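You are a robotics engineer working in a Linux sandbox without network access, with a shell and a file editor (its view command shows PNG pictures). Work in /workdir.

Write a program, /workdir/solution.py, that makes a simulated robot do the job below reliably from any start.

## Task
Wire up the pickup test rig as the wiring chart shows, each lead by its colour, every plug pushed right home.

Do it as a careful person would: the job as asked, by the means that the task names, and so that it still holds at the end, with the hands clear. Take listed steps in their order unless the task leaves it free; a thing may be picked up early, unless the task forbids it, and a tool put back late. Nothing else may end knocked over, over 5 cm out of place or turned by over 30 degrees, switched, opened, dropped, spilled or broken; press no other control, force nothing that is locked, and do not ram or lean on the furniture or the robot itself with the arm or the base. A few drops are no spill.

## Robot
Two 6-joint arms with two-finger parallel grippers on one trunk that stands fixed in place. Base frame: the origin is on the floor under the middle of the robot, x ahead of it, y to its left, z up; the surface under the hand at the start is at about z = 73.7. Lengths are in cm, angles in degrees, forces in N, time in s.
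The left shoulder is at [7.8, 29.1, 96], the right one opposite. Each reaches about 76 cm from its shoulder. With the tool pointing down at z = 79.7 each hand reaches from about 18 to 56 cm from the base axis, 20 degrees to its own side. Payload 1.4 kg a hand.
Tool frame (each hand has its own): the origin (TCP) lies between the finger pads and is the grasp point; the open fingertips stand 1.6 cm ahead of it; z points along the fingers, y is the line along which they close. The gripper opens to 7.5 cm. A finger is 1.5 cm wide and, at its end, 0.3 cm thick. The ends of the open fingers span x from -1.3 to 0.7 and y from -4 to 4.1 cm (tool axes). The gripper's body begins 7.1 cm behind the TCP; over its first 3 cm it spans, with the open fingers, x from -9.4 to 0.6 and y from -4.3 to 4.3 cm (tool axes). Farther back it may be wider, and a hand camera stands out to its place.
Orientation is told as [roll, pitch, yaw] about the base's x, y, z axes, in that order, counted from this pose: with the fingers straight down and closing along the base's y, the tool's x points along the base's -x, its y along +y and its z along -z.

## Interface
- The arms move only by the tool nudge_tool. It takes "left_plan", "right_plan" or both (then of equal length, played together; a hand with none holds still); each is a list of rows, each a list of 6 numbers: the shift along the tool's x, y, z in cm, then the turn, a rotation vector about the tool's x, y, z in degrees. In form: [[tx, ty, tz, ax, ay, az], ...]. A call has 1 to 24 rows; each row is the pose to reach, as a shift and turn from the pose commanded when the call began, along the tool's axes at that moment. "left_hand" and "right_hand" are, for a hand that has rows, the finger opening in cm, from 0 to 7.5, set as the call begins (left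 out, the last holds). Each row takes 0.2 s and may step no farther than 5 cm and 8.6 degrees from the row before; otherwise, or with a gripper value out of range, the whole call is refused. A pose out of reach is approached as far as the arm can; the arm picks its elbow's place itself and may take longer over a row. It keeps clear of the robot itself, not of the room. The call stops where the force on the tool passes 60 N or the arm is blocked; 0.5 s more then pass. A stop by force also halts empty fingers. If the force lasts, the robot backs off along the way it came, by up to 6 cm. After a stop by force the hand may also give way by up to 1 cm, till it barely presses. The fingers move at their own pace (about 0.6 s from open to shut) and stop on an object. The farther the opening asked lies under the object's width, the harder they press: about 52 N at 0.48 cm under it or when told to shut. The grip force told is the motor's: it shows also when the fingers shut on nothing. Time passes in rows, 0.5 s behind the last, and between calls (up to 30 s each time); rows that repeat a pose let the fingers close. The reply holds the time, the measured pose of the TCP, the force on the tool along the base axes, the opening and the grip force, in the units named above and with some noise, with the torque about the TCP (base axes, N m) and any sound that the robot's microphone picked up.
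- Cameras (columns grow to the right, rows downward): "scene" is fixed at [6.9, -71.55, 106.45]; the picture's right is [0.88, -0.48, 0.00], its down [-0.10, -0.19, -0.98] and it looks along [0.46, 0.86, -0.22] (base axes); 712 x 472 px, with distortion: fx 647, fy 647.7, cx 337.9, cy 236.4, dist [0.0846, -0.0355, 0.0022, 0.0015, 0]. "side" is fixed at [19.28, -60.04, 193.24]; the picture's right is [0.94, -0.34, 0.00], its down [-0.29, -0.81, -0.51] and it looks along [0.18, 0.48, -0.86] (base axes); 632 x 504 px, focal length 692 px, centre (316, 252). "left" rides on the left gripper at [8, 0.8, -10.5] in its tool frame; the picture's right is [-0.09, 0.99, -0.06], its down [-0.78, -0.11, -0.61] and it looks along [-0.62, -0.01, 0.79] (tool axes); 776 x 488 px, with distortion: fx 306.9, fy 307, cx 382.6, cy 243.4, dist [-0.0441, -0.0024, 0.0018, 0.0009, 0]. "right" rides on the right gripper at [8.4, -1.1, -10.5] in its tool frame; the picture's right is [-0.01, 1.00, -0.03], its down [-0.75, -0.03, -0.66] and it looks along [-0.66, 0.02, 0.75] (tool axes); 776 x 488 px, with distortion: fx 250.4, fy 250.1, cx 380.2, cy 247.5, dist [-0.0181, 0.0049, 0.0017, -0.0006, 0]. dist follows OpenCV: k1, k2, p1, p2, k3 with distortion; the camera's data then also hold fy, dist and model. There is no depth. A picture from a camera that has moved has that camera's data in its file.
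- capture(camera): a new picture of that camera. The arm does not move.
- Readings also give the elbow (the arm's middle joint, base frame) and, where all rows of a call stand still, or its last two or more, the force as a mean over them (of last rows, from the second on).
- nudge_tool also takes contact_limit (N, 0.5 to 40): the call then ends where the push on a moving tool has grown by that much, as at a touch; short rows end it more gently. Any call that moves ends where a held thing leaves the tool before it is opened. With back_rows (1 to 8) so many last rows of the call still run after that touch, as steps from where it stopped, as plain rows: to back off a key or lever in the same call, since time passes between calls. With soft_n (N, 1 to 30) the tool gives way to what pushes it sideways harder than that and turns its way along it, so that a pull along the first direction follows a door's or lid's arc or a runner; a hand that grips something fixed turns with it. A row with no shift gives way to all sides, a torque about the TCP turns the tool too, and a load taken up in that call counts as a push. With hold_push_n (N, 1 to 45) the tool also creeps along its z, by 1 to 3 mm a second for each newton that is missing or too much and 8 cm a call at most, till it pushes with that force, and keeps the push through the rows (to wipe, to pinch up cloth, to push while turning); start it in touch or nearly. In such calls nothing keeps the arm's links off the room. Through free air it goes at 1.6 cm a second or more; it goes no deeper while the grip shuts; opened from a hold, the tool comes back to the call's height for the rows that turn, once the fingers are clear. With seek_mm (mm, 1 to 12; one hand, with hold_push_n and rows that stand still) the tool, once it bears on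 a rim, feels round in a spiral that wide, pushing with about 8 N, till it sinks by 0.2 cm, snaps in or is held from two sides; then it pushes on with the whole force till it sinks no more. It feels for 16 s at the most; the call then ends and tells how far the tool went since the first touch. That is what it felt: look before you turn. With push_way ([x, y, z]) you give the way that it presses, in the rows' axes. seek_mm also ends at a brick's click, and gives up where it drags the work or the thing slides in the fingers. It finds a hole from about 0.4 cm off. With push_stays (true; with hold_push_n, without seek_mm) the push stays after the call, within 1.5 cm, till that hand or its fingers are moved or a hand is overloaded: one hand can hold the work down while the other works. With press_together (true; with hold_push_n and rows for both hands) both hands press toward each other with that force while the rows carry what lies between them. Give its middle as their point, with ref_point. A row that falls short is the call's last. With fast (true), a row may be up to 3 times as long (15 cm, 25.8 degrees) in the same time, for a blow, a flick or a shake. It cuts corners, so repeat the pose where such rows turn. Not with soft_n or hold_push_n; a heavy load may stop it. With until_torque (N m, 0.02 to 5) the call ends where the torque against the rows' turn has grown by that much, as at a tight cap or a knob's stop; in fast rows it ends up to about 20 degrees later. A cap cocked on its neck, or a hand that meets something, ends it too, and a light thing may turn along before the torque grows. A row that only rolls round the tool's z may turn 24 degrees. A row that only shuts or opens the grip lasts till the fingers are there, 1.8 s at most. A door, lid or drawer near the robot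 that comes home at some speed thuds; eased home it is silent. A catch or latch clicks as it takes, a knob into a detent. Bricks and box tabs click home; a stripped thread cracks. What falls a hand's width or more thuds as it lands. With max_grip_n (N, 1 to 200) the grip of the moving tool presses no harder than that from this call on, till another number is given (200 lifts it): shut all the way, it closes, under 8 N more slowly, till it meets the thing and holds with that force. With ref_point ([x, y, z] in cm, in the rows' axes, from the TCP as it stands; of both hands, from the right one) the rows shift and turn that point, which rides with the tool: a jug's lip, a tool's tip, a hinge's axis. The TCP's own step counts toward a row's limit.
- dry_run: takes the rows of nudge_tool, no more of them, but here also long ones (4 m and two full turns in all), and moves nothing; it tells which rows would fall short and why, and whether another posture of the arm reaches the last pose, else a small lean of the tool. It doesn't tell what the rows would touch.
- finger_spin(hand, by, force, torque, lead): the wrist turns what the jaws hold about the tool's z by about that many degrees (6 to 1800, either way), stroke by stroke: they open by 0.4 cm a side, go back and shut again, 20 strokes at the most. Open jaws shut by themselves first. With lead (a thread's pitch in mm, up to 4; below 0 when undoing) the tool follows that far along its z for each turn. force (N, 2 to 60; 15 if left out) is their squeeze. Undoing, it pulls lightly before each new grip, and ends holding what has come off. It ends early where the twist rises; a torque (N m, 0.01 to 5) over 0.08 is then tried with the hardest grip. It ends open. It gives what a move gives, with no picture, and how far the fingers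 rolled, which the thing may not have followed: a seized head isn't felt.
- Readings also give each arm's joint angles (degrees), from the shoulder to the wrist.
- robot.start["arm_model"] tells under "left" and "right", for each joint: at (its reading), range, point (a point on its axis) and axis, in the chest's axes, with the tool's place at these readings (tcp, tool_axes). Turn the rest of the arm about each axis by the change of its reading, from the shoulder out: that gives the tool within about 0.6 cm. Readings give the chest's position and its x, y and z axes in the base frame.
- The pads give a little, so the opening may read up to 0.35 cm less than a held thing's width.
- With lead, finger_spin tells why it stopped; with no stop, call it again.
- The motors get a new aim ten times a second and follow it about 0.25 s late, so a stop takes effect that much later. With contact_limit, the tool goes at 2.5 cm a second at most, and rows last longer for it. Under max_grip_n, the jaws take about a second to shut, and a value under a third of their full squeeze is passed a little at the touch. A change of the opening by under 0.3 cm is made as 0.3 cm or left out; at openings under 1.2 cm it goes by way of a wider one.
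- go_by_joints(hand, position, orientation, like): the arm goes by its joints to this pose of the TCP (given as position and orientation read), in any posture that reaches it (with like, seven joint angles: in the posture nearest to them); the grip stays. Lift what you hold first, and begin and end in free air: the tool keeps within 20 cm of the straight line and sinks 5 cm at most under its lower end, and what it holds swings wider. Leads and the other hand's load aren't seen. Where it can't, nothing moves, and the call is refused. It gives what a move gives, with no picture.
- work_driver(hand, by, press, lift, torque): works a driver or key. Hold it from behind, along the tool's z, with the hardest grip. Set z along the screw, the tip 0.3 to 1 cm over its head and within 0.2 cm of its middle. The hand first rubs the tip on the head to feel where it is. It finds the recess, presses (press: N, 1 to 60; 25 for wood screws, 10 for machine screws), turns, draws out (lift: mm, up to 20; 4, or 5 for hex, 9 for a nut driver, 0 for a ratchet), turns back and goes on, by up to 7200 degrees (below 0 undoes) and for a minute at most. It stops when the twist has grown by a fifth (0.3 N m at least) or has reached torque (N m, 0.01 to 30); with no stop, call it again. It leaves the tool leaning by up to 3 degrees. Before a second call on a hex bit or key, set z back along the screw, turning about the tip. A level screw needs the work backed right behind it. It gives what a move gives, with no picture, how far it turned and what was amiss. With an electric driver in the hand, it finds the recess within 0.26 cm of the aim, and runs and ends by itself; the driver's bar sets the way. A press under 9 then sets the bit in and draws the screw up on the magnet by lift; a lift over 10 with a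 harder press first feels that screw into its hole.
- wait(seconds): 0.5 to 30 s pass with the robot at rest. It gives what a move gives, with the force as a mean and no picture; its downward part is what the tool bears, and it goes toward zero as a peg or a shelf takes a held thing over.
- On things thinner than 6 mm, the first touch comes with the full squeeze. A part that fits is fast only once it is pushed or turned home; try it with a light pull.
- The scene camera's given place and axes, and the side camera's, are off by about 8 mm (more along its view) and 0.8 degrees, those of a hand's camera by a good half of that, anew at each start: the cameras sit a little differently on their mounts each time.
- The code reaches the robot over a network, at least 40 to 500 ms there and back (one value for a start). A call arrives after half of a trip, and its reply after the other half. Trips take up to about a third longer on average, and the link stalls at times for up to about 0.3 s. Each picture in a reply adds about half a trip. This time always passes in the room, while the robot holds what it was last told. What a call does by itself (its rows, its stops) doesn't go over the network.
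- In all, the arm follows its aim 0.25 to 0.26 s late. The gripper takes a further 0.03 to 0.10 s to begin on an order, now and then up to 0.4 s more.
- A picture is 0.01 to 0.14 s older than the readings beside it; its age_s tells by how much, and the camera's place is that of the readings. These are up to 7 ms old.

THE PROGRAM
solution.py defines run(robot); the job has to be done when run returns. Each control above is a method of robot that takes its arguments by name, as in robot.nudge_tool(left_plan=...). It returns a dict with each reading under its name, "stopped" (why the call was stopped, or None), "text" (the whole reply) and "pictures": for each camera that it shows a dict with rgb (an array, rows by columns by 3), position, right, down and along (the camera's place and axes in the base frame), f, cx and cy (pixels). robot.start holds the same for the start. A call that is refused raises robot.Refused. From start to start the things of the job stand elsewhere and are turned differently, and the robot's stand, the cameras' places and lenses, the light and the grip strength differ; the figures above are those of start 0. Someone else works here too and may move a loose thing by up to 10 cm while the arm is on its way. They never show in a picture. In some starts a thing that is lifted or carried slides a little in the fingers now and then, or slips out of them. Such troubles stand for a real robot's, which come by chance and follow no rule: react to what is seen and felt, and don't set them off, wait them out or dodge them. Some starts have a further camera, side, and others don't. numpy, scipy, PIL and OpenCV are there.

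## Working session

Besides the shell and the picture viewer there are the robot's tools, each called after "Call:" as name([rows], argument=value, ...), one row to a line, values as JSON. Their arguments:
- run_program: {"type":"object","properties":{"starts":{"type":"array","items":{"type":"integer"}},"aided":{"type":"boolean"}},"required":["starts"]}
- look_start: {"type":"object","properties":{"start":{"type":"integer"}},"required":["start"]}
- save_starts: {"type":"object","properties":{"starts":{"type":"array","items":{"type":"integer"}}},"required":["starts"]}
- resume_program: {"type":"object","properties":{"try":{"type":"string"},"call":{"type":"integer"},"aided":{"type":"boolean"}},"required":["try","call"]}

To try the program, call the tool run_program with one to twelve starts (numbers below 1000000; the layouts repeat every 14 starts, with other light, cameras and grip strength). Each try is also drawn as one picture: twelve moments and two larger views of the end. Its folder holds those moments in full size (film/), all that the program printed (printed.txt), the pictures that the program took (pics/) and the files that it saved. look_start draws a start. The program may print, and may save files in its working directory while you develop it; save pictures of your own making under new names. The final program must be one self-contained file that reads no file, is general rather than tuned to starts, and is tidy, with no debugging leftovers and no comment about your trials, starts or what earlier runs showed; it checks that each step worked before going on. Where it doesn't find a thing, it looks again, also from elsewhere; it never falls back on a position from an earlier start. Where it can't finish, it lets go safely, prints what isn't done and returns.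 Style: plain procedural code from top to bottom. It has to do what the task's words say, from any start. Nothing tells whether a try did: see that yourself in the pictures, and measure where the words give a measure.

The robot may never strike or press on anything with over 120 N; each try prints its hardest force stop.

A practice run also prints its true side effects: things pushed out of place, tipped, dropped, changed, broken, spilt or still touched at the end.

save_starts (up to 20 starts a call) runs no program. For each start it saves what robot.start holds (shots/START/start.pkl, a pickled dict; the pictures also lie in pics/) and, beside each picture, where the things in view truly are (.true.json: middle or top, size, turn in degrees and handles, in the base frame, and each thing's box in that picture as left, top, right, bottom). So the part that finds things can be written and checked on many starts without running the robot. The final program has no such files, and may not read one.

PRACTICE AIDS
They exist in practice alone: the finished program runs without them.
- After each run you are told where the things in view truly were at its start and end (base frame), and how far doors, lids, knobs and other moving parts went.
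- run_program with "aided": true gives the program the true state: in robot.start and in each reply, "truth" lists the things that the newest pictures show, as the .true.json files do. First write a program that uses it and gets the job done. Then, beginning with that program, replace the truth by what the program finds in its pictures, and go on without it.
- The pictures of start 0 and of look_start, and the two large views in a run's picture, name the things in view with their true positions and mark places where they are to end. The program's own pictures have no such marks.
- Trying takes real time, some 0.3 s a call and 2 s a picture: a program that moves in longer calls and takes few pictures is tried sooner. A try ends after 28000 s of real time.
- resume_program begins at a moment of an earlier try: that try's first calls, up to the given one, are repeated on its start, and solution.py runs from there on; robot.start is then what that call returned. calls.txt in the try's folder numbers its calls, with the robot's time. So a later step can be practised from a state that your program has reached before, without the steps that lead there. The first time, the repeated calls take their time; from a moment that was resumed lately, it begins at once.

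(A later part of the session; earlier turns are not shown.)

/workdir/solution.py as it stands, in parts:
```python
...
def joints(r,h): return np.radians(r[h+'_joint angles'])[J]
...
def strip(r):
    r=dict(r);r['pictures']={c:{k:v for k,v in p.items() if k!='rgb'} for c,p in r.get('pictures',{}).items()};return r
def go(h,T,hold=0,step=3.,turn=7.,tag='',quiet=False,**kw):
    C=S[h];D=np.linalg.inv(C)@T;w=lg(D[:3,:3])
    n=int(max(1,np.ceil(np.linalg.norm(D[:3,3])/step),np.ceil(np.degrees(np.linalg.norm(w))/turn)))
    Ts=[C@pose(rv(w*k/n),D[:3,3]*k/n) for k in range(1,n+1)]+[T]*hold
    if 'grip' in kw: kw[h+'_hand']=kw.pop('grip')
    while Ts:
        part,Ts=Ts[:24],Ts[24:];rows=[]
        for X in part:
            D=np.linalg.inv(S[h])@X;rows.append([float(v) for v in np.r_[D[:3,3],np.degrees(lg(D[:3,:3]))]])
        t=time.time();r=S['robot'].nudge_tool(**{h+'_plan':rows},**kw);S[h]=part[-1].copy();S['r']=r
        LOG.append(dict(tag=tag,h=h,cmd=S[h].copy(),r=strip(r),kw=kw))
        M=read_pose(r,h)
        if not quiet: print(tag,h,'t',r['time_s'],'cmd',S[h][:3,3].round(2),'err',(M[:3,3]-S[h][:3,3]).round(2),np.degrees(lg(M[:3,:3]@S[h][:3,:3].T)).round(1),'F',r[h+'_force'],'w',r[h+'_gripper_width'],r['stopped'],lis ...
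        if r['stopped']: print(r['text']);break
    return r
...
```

```bash
mkdir -p /workdir/src && cd /workdir && cat > exp/kin.py <<'EOF'
import pickle,numpy as np,cv2
from scipy.spatial.transform import Rotation
from scipy.optimize import least_squares
np.set_printoptions(suppress=True,linewidth=200,precision=2)
DOWN=np.diag([-1.,1,-1])
def pose(R,p):
    T=np.eye(4);T[:3,:3]=R;T[:3,3]=p;return T
def rv(v): return cv2.Rodrigues(np.asarray(v,float))[0]
def lg(R): return Rotation.from_matrix(R).as_rotvec()
def read_pose(r,h): return pose(Rotation.from_euler('xyz',r[h+'_orientation'],degrees=True).as_matrix()@DOWN,r[h+'_position'])
def arm(start,h):
    m=start['arm_model'][h];p=np.array(m['point']);ax=np.array(m['axis'])
    w=p[6]+ax[6]*((p[5]-p[6])@ax[6])
    return dict(base=np.r_[p[0,:2],p[1,2]]+start['chest position'],out=np.linalg.norm((p[1]-p[0])[:2]),
      links=np.linalg.norm([p[3]-p[1],p[4]-p[3],w-p[4]],axis=1),wrist=np.array(m['tool_axes'])@(w-m['tcp']))
def fk(a,q):
    t=np.cumsum(q[1:4]);Z=rv([0,0,q[0]])
    R=Z@rv([0,t[2],0])@rv([q[4],0,0])@rv([0,0,q[5]])
    return pose(R,a['base']+Z@[a['out']+a['links']@np.sin(t),0,a['links']@np.cos(t)]-R@a['wrist'])
def ik(a,T):
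    w=T[:3,:3]@a['wrist']+T[:3,3]-a['base'];az=np.arctan2(w[1],w[0]);R=rv([0,0,-az])@T[:3,:3]
    tilt=np.arctan2(R[0,2],R[2,2])%(2*np.pi);u,f,l=a['links']
    r=np.hypot(w[0],w[1])-a['out']-l*np.sin(tilt);z=w[2]-l*np.cos(tilt)
    e=np.arccos(np.clip((r*r+z*z-u*u-f*f)/(2*u*f),-1,1));s=np.arctan2(r,z)-np.arctan2(f*np.sin(e),u+f*np.cos(e))
    return np.array([az,s,e,tilt-s-e,-np.arcsin(R[1,2]),np.arctan2(R[1,0],R[1,1])])
EOF
cat > exp/errm.py <<'EOF'
exec(open('exp/kin.py').read())
for s in (0,1,8,13):
    D=pickle.load(open(f'runs/006_start{s}/sfm.pkl','rb'));h='left';a=arm(D['start'],h);V=D['V']
    M=[read_pose(v['r'],h) for v in V];Q=np.array([ik(a,m) for m in M])
    d=np.degrees(Q)*[-1,1,1,1,1,-1]-np.array([v['r'][h+'_joint angles'] for v in V])[:,[0,1,3,4,5,6]]
    print('start',s,a['links'],a['wrist'],d.mean(0),d.std(0),max(np.abs(fk(a,q)-m).max() for q,m in zip(Q,M)))
    X=np.linalg.inv(M[0])@D['T0'][0]
    idx=[i for i in range(len(V)) if D['cnt'][i]>25 and V[i]['tag'] in('far','ref')]
    def m1(x,q): return fk(a,q+x[:6])
    def m2(x,q): return pose(fk(a,q+x[:6])[:3,:3],fk(a,q)[:3,3])
    def m3(x,q): return pose(fk(a,q+x[:6])[:3,:3],fk(a,q+x[6:12]*.3)[:3,3])
    def m4(x,q):
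        T=fk(a,q);return pose(rv(x[6:9])@fk(a,q+x[:6])[:3,:3],T[:3,3])
    def m5(x,q):
        t=np.cumsum(q[1:4]);return fk(a,q+x[:6]+x[6:12]*(q-Q[0])*.3)
    def m6(x,q):
        T=fk(a,q+x[:6]);P=fk(a,q)[:3,3];qq=q+x[:6]
        for _ in range(2):
            Jm=np.array([(fk(a,qq+np.eye(6)[j]*1e-4)[:3,3]-T[:3,3])/1e-4 for j in range(3)]).T
            qq[:3]+=np.linalg.solve(Jm,P-T[:3,3]);T=fk(a,qq)
        return fk(a,qq+x[6:12]*.3)
    for m in (m1,m2,m3,m4,m5,m6):
        def e(x):
            out=[]
            for i in idx:
                T=D['T'][i].copy();T[:3,3]=(T[:3,3]-[35,15,90])*(1+x[6]);T=pose(rv(x[3:6]),x[:3]+[35,15,90])@T
                C=m(x[13:],Q[i])@X@pose(rv(x[10:13]),x[7:10]);out.append(np.r_[T[:3,3]-C[:3,3],np.degrees(lg(T[:3,:3]@C[:3,:3].T))])
            return np.array(out)
        f=lambda x:np.r_[(e(x)/([.15]*3+[.2]*3)).ravel(),x[7:10]/.5,x[10:13]/.01,x[13:]/.06]
        r=least_squares(f,np.zeros(25));x=r.x
        print(' ',m.__name__,'%.0f'%r.cost,e(x).std(0),'world',x[:3],np.degrees(x[3:6]),'%.3f'%x[6],'cam',x[7:10],'off',np.degrees(x[13:19]).round(1),np.degrees(x[19:]).round(1))
EOF
python3 exp/errm.py
```

```text
start 0 [26.4  25.22  7.4 ] [ -4.4   -0.   -16.62] [   0.      0.01  -13.81   13.79 -103.76    0.01] [ 0.04  0.05  0.06  0.05 17.03  0.04] 2.842170943040401e-14
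  m1 15 [0.05 0.06 0.04 0.11 0.1  0.1 ] world [ 0.84  0.18 -0.41] [-0.11 -2.11  0.76] 0.019 cam [ 0.42  0.24 -0.22] off [-0.   0.7  1.  -3.8 -1.2 -0.7] [0. 0. 0. 0. 0. 0.]
  m2 41 [0.11 0.08 0.2  0.12 0.1  0.11] world [-0.09  0.26  0.65] [-0.24 -2.16  0.55] -0.008 cam [ 0.37  0.52 -0.09] off [-0.2 -0.7 -0.7 -0.7 -1.1 -0.8] [0. 0. 0. 0. 0. 0.]
  m3 18 [0.05 0.07 0.05 0.11 0.1  0.1 ] world [ 0.66  0.21 -0.06] [-0.08 -2.09  0.66] 0.013 cam [ 0.36  0.34 -0.23] off [-0.2 -0.7 -0.7 -0.7 -1.2 -0.8] [ 0.1  3.1  0.1 -7.2 -3.2  0.3]
  m4 39 [0.1  0.08 0.19 0.11 0.1  0.1 ] world [-0.09  0.28  0.64] [-0.34 -2.63  0.54] -0.008 cam [ 0.38  0.54 -0.08] off [-0.1 -0.7 -0.7 -0.7 -1.2 -0.8] [-0.3 -0.6 -0.1  0.   0.   0. ]
  m5 11 [0.04 0.06 0.04 0.09 0.08 0.09] world [ 0.82  0.23 -0.13] [-0.   -2.08  0.76] 0.017 cam [ 0.44  0.22 -0.19] off [-0.   0.4  0.6 -2.9 -1.2 -0.7] [-0.5  1.2 -0.3 -1.5 -1.2 -0. ]
  m6 17 [0.04 0.07 0.04 0.11 0.08 0.08] world [ 0.76  0.13 -0.1 ] [ 0.   -2.12  0.58] 0.017 cam [ 0.39  0.29 -0.27] off [ 0.  -0.  -0.  -0.8 -0.4  0.4] [-0.   3.2  0.1 -8.5 -3.  -3.1]
start 1 [26.4  25.22  7.4 ] [ -4.4   -0.   -16.63] [   0.02   -0.01  -13.77   13.8  -103.77    0.03] [ 0.04  0.04  0.05  0.05 16.92  0.04] 2.842170943040401e-14
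  m1 14 [0.05 0.06 0.04 0.12 0.07 0.1 ] world [ 0.4  -0.71 -0.31] [-1.63  1.34  1.42] -0.010 cam [0.17 0.48 0.54] off [ 0.   0.7  0.5 -1.1  1.6 -2.9] [0. 0. 0. 0. 0. 0.]
  m2 21 [0.06 0.06 0.1  0.12 0.08 0.11] world [ 0.46 -0.28  0.41] [-1.86  1.27  2.11] -0.011 cam [-0.05  0.58  0.47] off [ 0.6 -0.  -0.  -0.   1.7 -3.1] [0. 0. 0. 0. 0. 0.]
  m3 15 [0.05 0.05 0.05 0.12 0.07 0.1 ] world [ 0.41 -0.56 -0.15] [-1.66  1.35  1.61] -0.011 cam [-0.04  0.53  0.51] off [ 0.1  0.   0.   0.   1.7 -3. ] [-0.   2.4  0.3 -1.7  3.7 -0. ]
  m4 19 [0.06 0.06 0.09 0.12 0.07 0.1 ] world [ 0.47 -0.26  0.41] [-2.01  1.    2.08] -0.011 cam [-0.05  0.6   0.47] off [ 0.3  0.   0.   0.   1.6 -3. ] [-0.4 -0.4  0.3  0.   0.   0. ]
  m5 12 [0.04 0.05 0.04 0.1  0.08 0.08] world [ 0.4  -0.68 -0.16] [-1.56  1.37  1.42] -0.012 cam [0.18 0.47 0.57] off [ 0.   0.5  0.1 -0.4  1.6 -2.9] [-0.4  0.7 -0.2 -1.  -1.2  0.1]
  m6 18 [0.05 0.06 0.04 0.12 0.07 0.11] world [ 0.4  -0.69 -0.19] [-1.59  1.32  1.4 ] -0.011 cam [0.04 0.5  0.51] off [-0.   0.  -0.  -0.2  0.  -0.1] [ 0.   2.5  0.4 -2.2  5.3 -7.2]
start 8 [26.4  25.22  7.4 ] [ -4.39  -0.01 -16.63] [   0.01    0.05  -13.78   13.73 -103.77    0.02] [ 0.03  0.05  0.07  0.07 16.96  0.06] 1.4210854715202004e-14
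  m1 21 [0.07 0.07 0.05 0.11 0.09 0.14] world [1.11 0.28 0.28] [-0.07 -3.29  0.6 ] 0.029 cam [ 0.58  0.29 -0.76] off [-0.   0.8  0.2 -4.  -1.3 -0.4] [0. 0. 0. 0. 0. 0.]
  m2 70 [0.18 0.12 0.25 0.12 0.09 0.14] world [-0.24  0.49  1.03] [-0.2  -3.26  0.61] -0.010 cam [ 0.5   0.65 -0.45] off [ 0.1 -1.  -1.  -1.  -1.3 -0.5] [0. 0. 0. 0. 0. 0.]
  m3 26 [0.07 0.08 0.06 0.12 0.09 0.14] world [0.94 0.33 0.59] [-0.07 -3.27  0.59] 0.024 cam [ 0.52  0.39 -0.76] off [-0.  -1.  -1.  -1.  -1.3 -0.5] [ 0.   3.2 -2.2 -8.4 -4.3  0.6]
  m4 69 [0.18 0.12 0.24 0.12 0.09 0.14] world [-0.24  0.5   1.02] [-0.28 -3.53  0.6 ] -0.010 cam [ 0.5   0.66 -0.44] off [ 0.  -1.  -1.  -1.  -1.3 -0.4] [-0.2 -0.3  0.   0.   0.   0. ]
  m5 17 [0.07 0.06 0.05 0.08 0.08 0.12] world [1.02 0.36 0.45] [ 0.05 -3.23  0.6 ] 0.026 cam [ 0.59  0.29 -0.71] off [-0.   0.5 -0.  -3.2 -1.4 -0.4] [-0.2  0.8 -0.8 -1.6 -1.7  0.1]
  m6 25 [0.07 0.08 0.06 0.11 0.07 0.13] world [1.02 0.27 0.56] [ 0.03 -3.29  0.48] 0.027 cam [ 0.56  0.35 -0.8 ] off [-0.  -0.  -0.  -0.8 -0.2  0.5] [-0.   3.5 -2.4 -9.2 -4.  -2.4]
start 13 [26.4  25.22  7.4 ] [ -4.4   -0.   -16.63] [  -0.02    0.04  -13.74   13.7  -103.74   -0.02] [ 0.04  0.04  0.05  0.05 16.98  0.05] 2.1316282072803006e-14
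  m1 18 [0.05 0.05 0.05 0.12 0.12 0.14] world [-1.73  0.41 -0.37] [-0.07  4.64 -0.26] -0.038 cam [0.08 0.1  0.5 ] off [ 0.  -0.2  0.8  3.9  2.2 -0.4] [0. 0. 0. 0. 0. 0.]
  m2 109 [0.25 0.16 0.3  0.13 0.12 0.14] world [ 0.12  0.19 -0.84] [-0.11  4.47 -0.21] 0.013 cam [ 0.07 -0.57  0.26] off [-0.1  1.5  1.5  1.5  2.2 -0.5] [0. 0. 0. 0. 0. 0.]
  m3 25 [0.06 0.04 0.07 0.12 0.11 0.14] world [-1.52  0.52 -0.61] [-0.13  4.66  0.01] -0.032 cam [0.06 0.05 0.48] off [ 0.1  1.5  1.5  1.5  2.2 -0.5] [-0.  -1.1  4.7  9.5  4.8  0. ]
  m4 109 [0.25 0.16 0.3  0.13 0.12 0.14] world [ 0.12  0.19 -0.84] [-0.13  4.45 -0.22] 0.013 cam [ 0.07 -0.57  0.26] off [-0.1  1.5  1.5  1.5  2.2 -0.5] [-0.  -0.  -0.1  0.   0.   0. ]
  m5 14 [0.04 0.05 0.05 0.1  0.09 0.12] world [-1.77  0.49 -0.13] [ 0.01  4.56 -0.27] -0.040 cam [0.1  0.12 0.55] off [ 0.  -0.6  0.6  4.7  2.1 -0.4] [-0.2  0.5 -0.9 -1.7 -1.   0.3]
  m6 25 [0.06 0.05 0.05 0.12 0.1  0.12] world [-1.72  0.45 -0.69] [ 0.02  4.63 -0.25] -0.038 cam [0.1  0.12 0.51] off [ 0.   0.   0.  -0.4  0.   0.8] [ 0.   0.5  3.6 11.8  7.  -3. ]
```

```bash
cd /workdir && cat > src/10_motion.py <<'EOF'
import cv2
import numpy as np
from scipy.optimize import least_squares
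from scipy.spatial.transform import Rotation

UP = np.array([0.0, 0.0, 1.0])
DOWNWARD = np.diag([-1.0, 1.0, -1.0])
STIFFNESS = np.array([80.0, 80.0, 80.0, 10.0, 10.0, 10.0])
DEAD_BAND = np.radians([0.35, 0.5, -0.45, 0.5, 0.45, 0.4])


# ---------------------------------------------------------------- geometry

def frame(rotation, position):
    result = np.eye(4)
    result[:3, :3], result[:3, 3] = rotation, position
    return result


def spin(vector):
    return cv2.Rodrigues(np.asarray(vector, float))[0]


def turn_of(rotation):
    return Rotation.from_matrix(rotation).as_rotvec()


def apply(pose, points):
    return np.asarray(points, float) @ pose[:3, :3].T + pose[:3, 3]


def shifted(pose, shift):
    return frame(pose[:3, :3], pose[:3, 3] + shift)


def heading(yaw):
    return np.array([np.cos(yaw), np.sin(yaw), 0.0])


def wrap(angle):
    return (angle + np.pi) % (2 * np.pi) - np.pi


def hand_pose(place, yaw=0.0, tilt=0.0, point=(0, 0, 0), roll=0.0):
    """Tool pose with a tool point at a place and the fingers tilted ahead by degrees."""
    rotation = spin(UP * yaw) @ spin(np.radians([roll, 0, 0])) @ spin(np.radians([0, -tilt, 0])) @ DOWNWARD
    return frame(rotation, place - rotation @ np.asarray(point, float))


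# ---------------------------------------------------------------- arms

def read_pose(reply, name):
    rotation = Rotation.from_euler("xyz", reply[name + "_orientation"], degrees=True).as_matrix()
    return frame(rotation @ DOWNWARD, reply[name + "_position"])


def make_arm(robot, name):
    start = robot.start
    model, picture = start["arm_model"][name], start["pictures"][name]
    point, axis = np.array(model["point"]), np.array(model["axis"])
    wrist = point[6] + axis[6] * ((point[5] - point[6]) @ axis[6])
    tool = read_pose(start, name)
    lens_axes = Rotation.from_matrix(np.array([picture["right"], picture["down"], picture["along"]]).T)
    arm = {
        "robot": robot, "name": name, "side": 1 if name == "left" else -1,
        "base": np.r_[point[0, :2], point[1, 2]] + start["chest position"],
        "shoulder": np.linalg.norm((point[1] - point[0])[:2]),
        "links": np.linalg.norm([point[3] - point[1], point[4] - point[3], wrist - point[4]], axis=1),
        "wrist": np.array(model["tool_axes"]) @ (wrist - model["tcp"]),
        "offsets": np.zeros(6), "shift": np.zeros(3),
        "mount": np.linalg.inv(tool) @ frame(lens_axes.as_matrix(), picture["position"]),
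        "focal": np.array([picture["f"], picture.get("fy", picture["f"])]),
        "centre": np.array([picture["cx"], picture["cy"]]),
        "dist": np.array(picture.get("dist", np.zeros(5)), float),
        "size": picture["rgb"].shape[:2],
    }
    take_readings(arm, start)
    arm["aim"] = arm["joints"]
    limits = np.radians(np.array(model["range"]).T - model["at"])[:, [0, 1, 3, 4, 5, 6]] + arm["joints"]
    limits[:, [0, 4, 5]] = np.outer([-0.5, 0.5], np.ptp(limits[:, [0, 4, 5]], axis=0))
    arm["limits"] = limits
    return arm


def take_readings(arm, reply):
    arm["joints"] = inverse(arm, read_pose(reply, arm["name"]))
    arm["opening"] = reply[arm["name"] + "_gripper_width"]
    arm["force"] = np.array(reply[arm["name"] + "_force"])


def forward(arm, joints):
    lean, swivel = np.cumsum(joints[1:4]), spin(UP * joints[0])
    rotation = swivel @ spin([0, lean[2], 0]) @ spin([joints[4], 0, 0]) @ spin(UP * joints[5])
    wrist = swivel @ [arm["shoulder"] + arm["links"] @ np.sin(lean), 0, arm["links"] @ np.cos(lean)]
    return frame(rotation, arm["base"] + wrist - rotation @ arm["wrist"])


def inverse(arm, pose):
    """Joint angles for a tool pose; the elbow comes out straight where it is too far."""
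    upper, fore, last = arm["links"]
    wrist = apply(pose, arm["wrist"]) - arm["base"]
    swivel = np.arctan2(wrist[1], wrist[0])
    rotation = spin(-UP * swivel) @ pose[:3, :3]
    lean = np.arctan2(rotation[0, 2], rotation[2, 2]) % (2 * np.pi)
    out = np.hypot(wrist[0], wrist[1]) - arm["shoulder"] - last * np.sin(lean)
    up = wrist[2] - last * np.cos(lean)
    elbow = np.arccos(np.clip((out ** 2 + up ** 2 - upper ** 2 - fore ** 2) / (2 * upper * fore), -1, 1))
    shoulder = np.arctan2(out, up) - np.arctan2(fore * np.sin(elbow), upper + fore * np.cos(elbow))
    return np.array([swivel, shoulder, elbow, lean - shoulder - elbow,
                     -np.arcsin(rotation[1, 2]), np.arctan2(rotation[1, 0], rotation[1, 1])])


def true_pose(arm, joints):
    return shifted(forward(arm, joints + arm["offsets"]), arm["shift"])


def joints_for(arm, pose):
    return inverse(arm, shifted(pose, -arm["shift"])) - arm["offsets"]


def rows_between(arm, origin, path):
    back = np.linalg.inv(forward(arm, origin))
    steps = [back @ forward(arm, joints) for joints in path]
    return [np.r_[step[:3, 3], np.degrees(turn_of(step[:3, :3]))].tolist() for step in steps]


def subdivide(arm, origin, goal, stride=4.0):
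    """Even joint steps from origin to goal, each short enough for one row."""
    count = 1
    while True:
        path = list(np.linspace(origin, goal, count + 1))
        rows = np.array([rows_between(arm, a, [b])[0] for a, b in zip(path, path[1:])])
        excess = max(np.linalg.norm(rows[:, :3], axis=1).max() / stride,
                     np.linalg.norm(rows[:, 3:], axis=1).max() / 8.0)
        if excess <= 1:
            return path[1:]
        count = int(np.ceil(count * excess))


def move(arm, waypoints, opening=None, stride=4.0, pressing=False):
    """Go through joint waypoints. False where the arm was stopped or fell short."""
    path = []
    for goal in waypoints:
        path += subdivide(arm, path[-1] if path else arm["aim"], goal, stride)
    grip = {} if opening is None else {arm["name"] + "_hand": float(opening)}
    arm["text"] = ""
    for first in range(0, len(path), 24):
        part = path[first:first + 24]
        reply = arm["robot"].nudge_tool(**{arm["name"] + "_plan": rows_between(arm, arm["aim"], part)}, **grip)
        take_readings(arm, reply)
        arm["aim"] = part[-1]
        arm["text"] += reply["text"]
        astray = not pressing and np.abs(arm["joints"] - arm["aim"]).max() > np.radians(6)
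        if reply["stopped"] or "out of reach" in reply["text"] or astray:
            print("SHORT", arm["name"], reply["stopped"], astray, [l for l in reply["text"].split("\n") if not l.startswith(("left_", "right_", "chest"))])  #D
            arm["aim"] = arm["joints"]
            return False
    return True


def dither(joints):
    """A dying wiggle that leaves every joint in the middle of its friction band."""
    return [joints + DEAD_BAND * size for size in (0, 3, -2.6, 2.2, -1.8, 1.5, -1.2, 0.9, -0.6, 0)]

EOF
cat > tools/dev.py <<'EOF'


# ---- development harness
import pickle as _pk, time as _tm, traceback as _tb
np.set_printoptions(suppress=True, linewidth=200, precision=2)
class _Log:
    def __init__(s, robot):
        s.r = robot; s.Refused = robot.Refused; s.start = robot.start; s.log = [('start', {}, s.strip(robot.start))]; s.last = robot.start
        s.truth = robot.start.get('truth', [])
    def __getstate__(s): return {}
    def strip(s, r):
        r = dict(r); r['pictures'] = {c: {k: (cv2.imencode('.png', v)[1] if k == 'rgb' else v) for k, v in p.items()} for c, p in r.get('pictures', {}).items() if c in ('left', 'right')}; return r
    def call(s, n, kw):
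        r = getattr(s.r, n)(**kw); s.log.append((n, kw, s.strip(r))); s.last = r
        if 'truth' in r: s.truth = r['truth']
        return r
    def nudge_tool(s, **kw): return s.call('nudge_tool', kw)
    def capture(s, **kw): return s.call('capture', kw)
    def dry_run(s, **kw): return s.call('dry_run', kw)
    def wait(s, **kw): return s.call('wait', kw)
_run = run
def run(robot):
    global ROBOT
    ROBOT = _Log(robot); t = _tm.time()
    try: _run(ROBOT)
    finally:
        _pk.dump(ROBOT.log, open('log.pkl', 'wb')); print('real %.0f s, cpu %.0f s, calls %d' % (_tm.time() - t, _tm.process_time(), len(ROBOT.log)))
EOF
cat > exp/survey.py <<'EOF'
def run(robot):
    arms=[make_arm(robot,n) for n in('left','right')];zb=73.7;R=np.radians
    def go(a,p,yaw,tilt,w,cap=True):
        q=joints_for(a,hand_pose(np.array(p,float),R(yaw),tilt))
        if (q<a['limits'][0]).any() or (q>a['limits'][1]).any() or q[2]<.3: print('bad',a['name'],p,yaw,tilt,np.degrees(q));return
        if robot is None or not hasattr(robot,'nudge_tool'): print(p,np.degrees(q).round());return
        move(a,[q,q,q],w)
        if cap: robot.capture(camera=a['name'])
    go(arms[1],[26,-45,zb+24],-20,0,7.5,False)
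    for a,ys in zip(arms,((18,42),(-24,-2))):
        s=a['side']
        for x,y,t in ((26,ys[0],-12),(26,ys[1],-12),(40,ys[1],-5),(40,ys[0],-5)): go(a,[x,y,zb+15],0,t,7.5)
        go(a,[33,s*14,zb+15],0,38,7.5)
        for y,yaw in ((s*20,s*60),(s*20,-s*60),(s*30,0)): go(a,[30,y,zb+7],yaw,0,2.4)
        go(a,[36,s*36,zb+12],-s*35,30,1.2)
        go(a,[40,s*28,zb+6],0,35,1.2)
        go(a,[40,s*8,zb+6],0,35,1.2)
        go(a,[36,s*4,zb+10],s*30,15,1.2)
        go(a,[26,s*45,zb+24],s*20,0,7.5,False)
EOF
cat src/10_motion.py exp/survey.py > /tmp/t.py; cat >> /tmp/t.py <<'EOF'
import pickle
class Rb: start=pickle.load(open('shots/0/start.pkl','rb'))
print(np.degrees(make_arm(Rb,'left')['limits']));run(Rb)
EOF
python3 /tmp/t.py; cat src/10_motion.py exp/survey.py tools/dev.py > solution.py
```

```text
[[-160.5         -87.92294948  -11.8744042   -74.14719069  -88.
  -118.        ]
 [ 160.5         118.07705052  161.1255958   101.85280931   88.
   118.        ]]
[26, -45, 97.7] [-34.   4.  87.  89.  -0. -14.]
[26, 18, 88.7] [-23.  15.  99.  77.   5. -23.]
[26, 42, 88.7] [23. 14. 99. 77. -5. 23.]
[40, 42, 88.7] [17. 36. 66. 83. -1. 17.]
[40, 18, 88.7] [-17.  36.  66.  83.   1. -17.]
[33, 14, 88.7] [-38.  -6. 122.  32. -22. -32.]
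[30, 20, 80.7] [-13.  14. 118.  48.  -0. -73.]
[30, 20, 80.7] [-28.  18. 112.  50.  -0.  32.]
[30, 30, 80.7] [ -0.  16. 115.  49.  -0.  -0.]
[36, 36, 85.7] [ 18.   4. 118.  40.  24.  49.]
[40, 28, 79.7] [ -4.  14. 128.   4.  -2.  -3.]
[40, 8, 79.7] [-38.  26. 107.  18. -21. -33.]
[36, 4, 83.7] [-41.  32.  82.  61. -14. -70.]
[26, 45, 97.7] [34.  4. 87. 89. -0. 14.]
[26, -24, 88.7] [ 12.  11. 104.  77.  -3.  12.]
[26, -2, 88.7] [45. 33. 73. 83. -8. 45.]
[40, -2, 88.7] [35. 57. 29. 98. -3. 35.]
[40, -24, 88.7] [ 9. 33. 70. 81. -1.  9.]
[33, -14, 88.7] [ 38.  -6. 123.  32.  22.  32.]
[30, -20, 80.7] [ 13.  14. 118.  48.  -0.  73.]
[30, -20, 80.7] [ 28.  18. 112.  50.  -0. -32.]
[30, -30, 80.7] [ -0.  16. 115.  49.  -0.  -0.]
[36, -36, 85.7] [-18.   4. 118.  40. -24. -49.]
[40, -28, 79.7] [  4.  14. 128.   4.   2.   3.]
[40, -8, 79.7] [ 38.  26. 107.  18.  21.  33.]
[36, -4, 83.7] [41. 32. 82. 61. 14. 70.]
[26, -45, 97.7] [-34.   4.  87.  89.  -0. -14.]
```

```bash
cd /workdir && sed -i 's/(-24,-2)/(-24,-6)/' exp/survey.py && cat src/10_motion.py exp/survey.py tools/dev.py > solution.py
```

```text
(no output)
```

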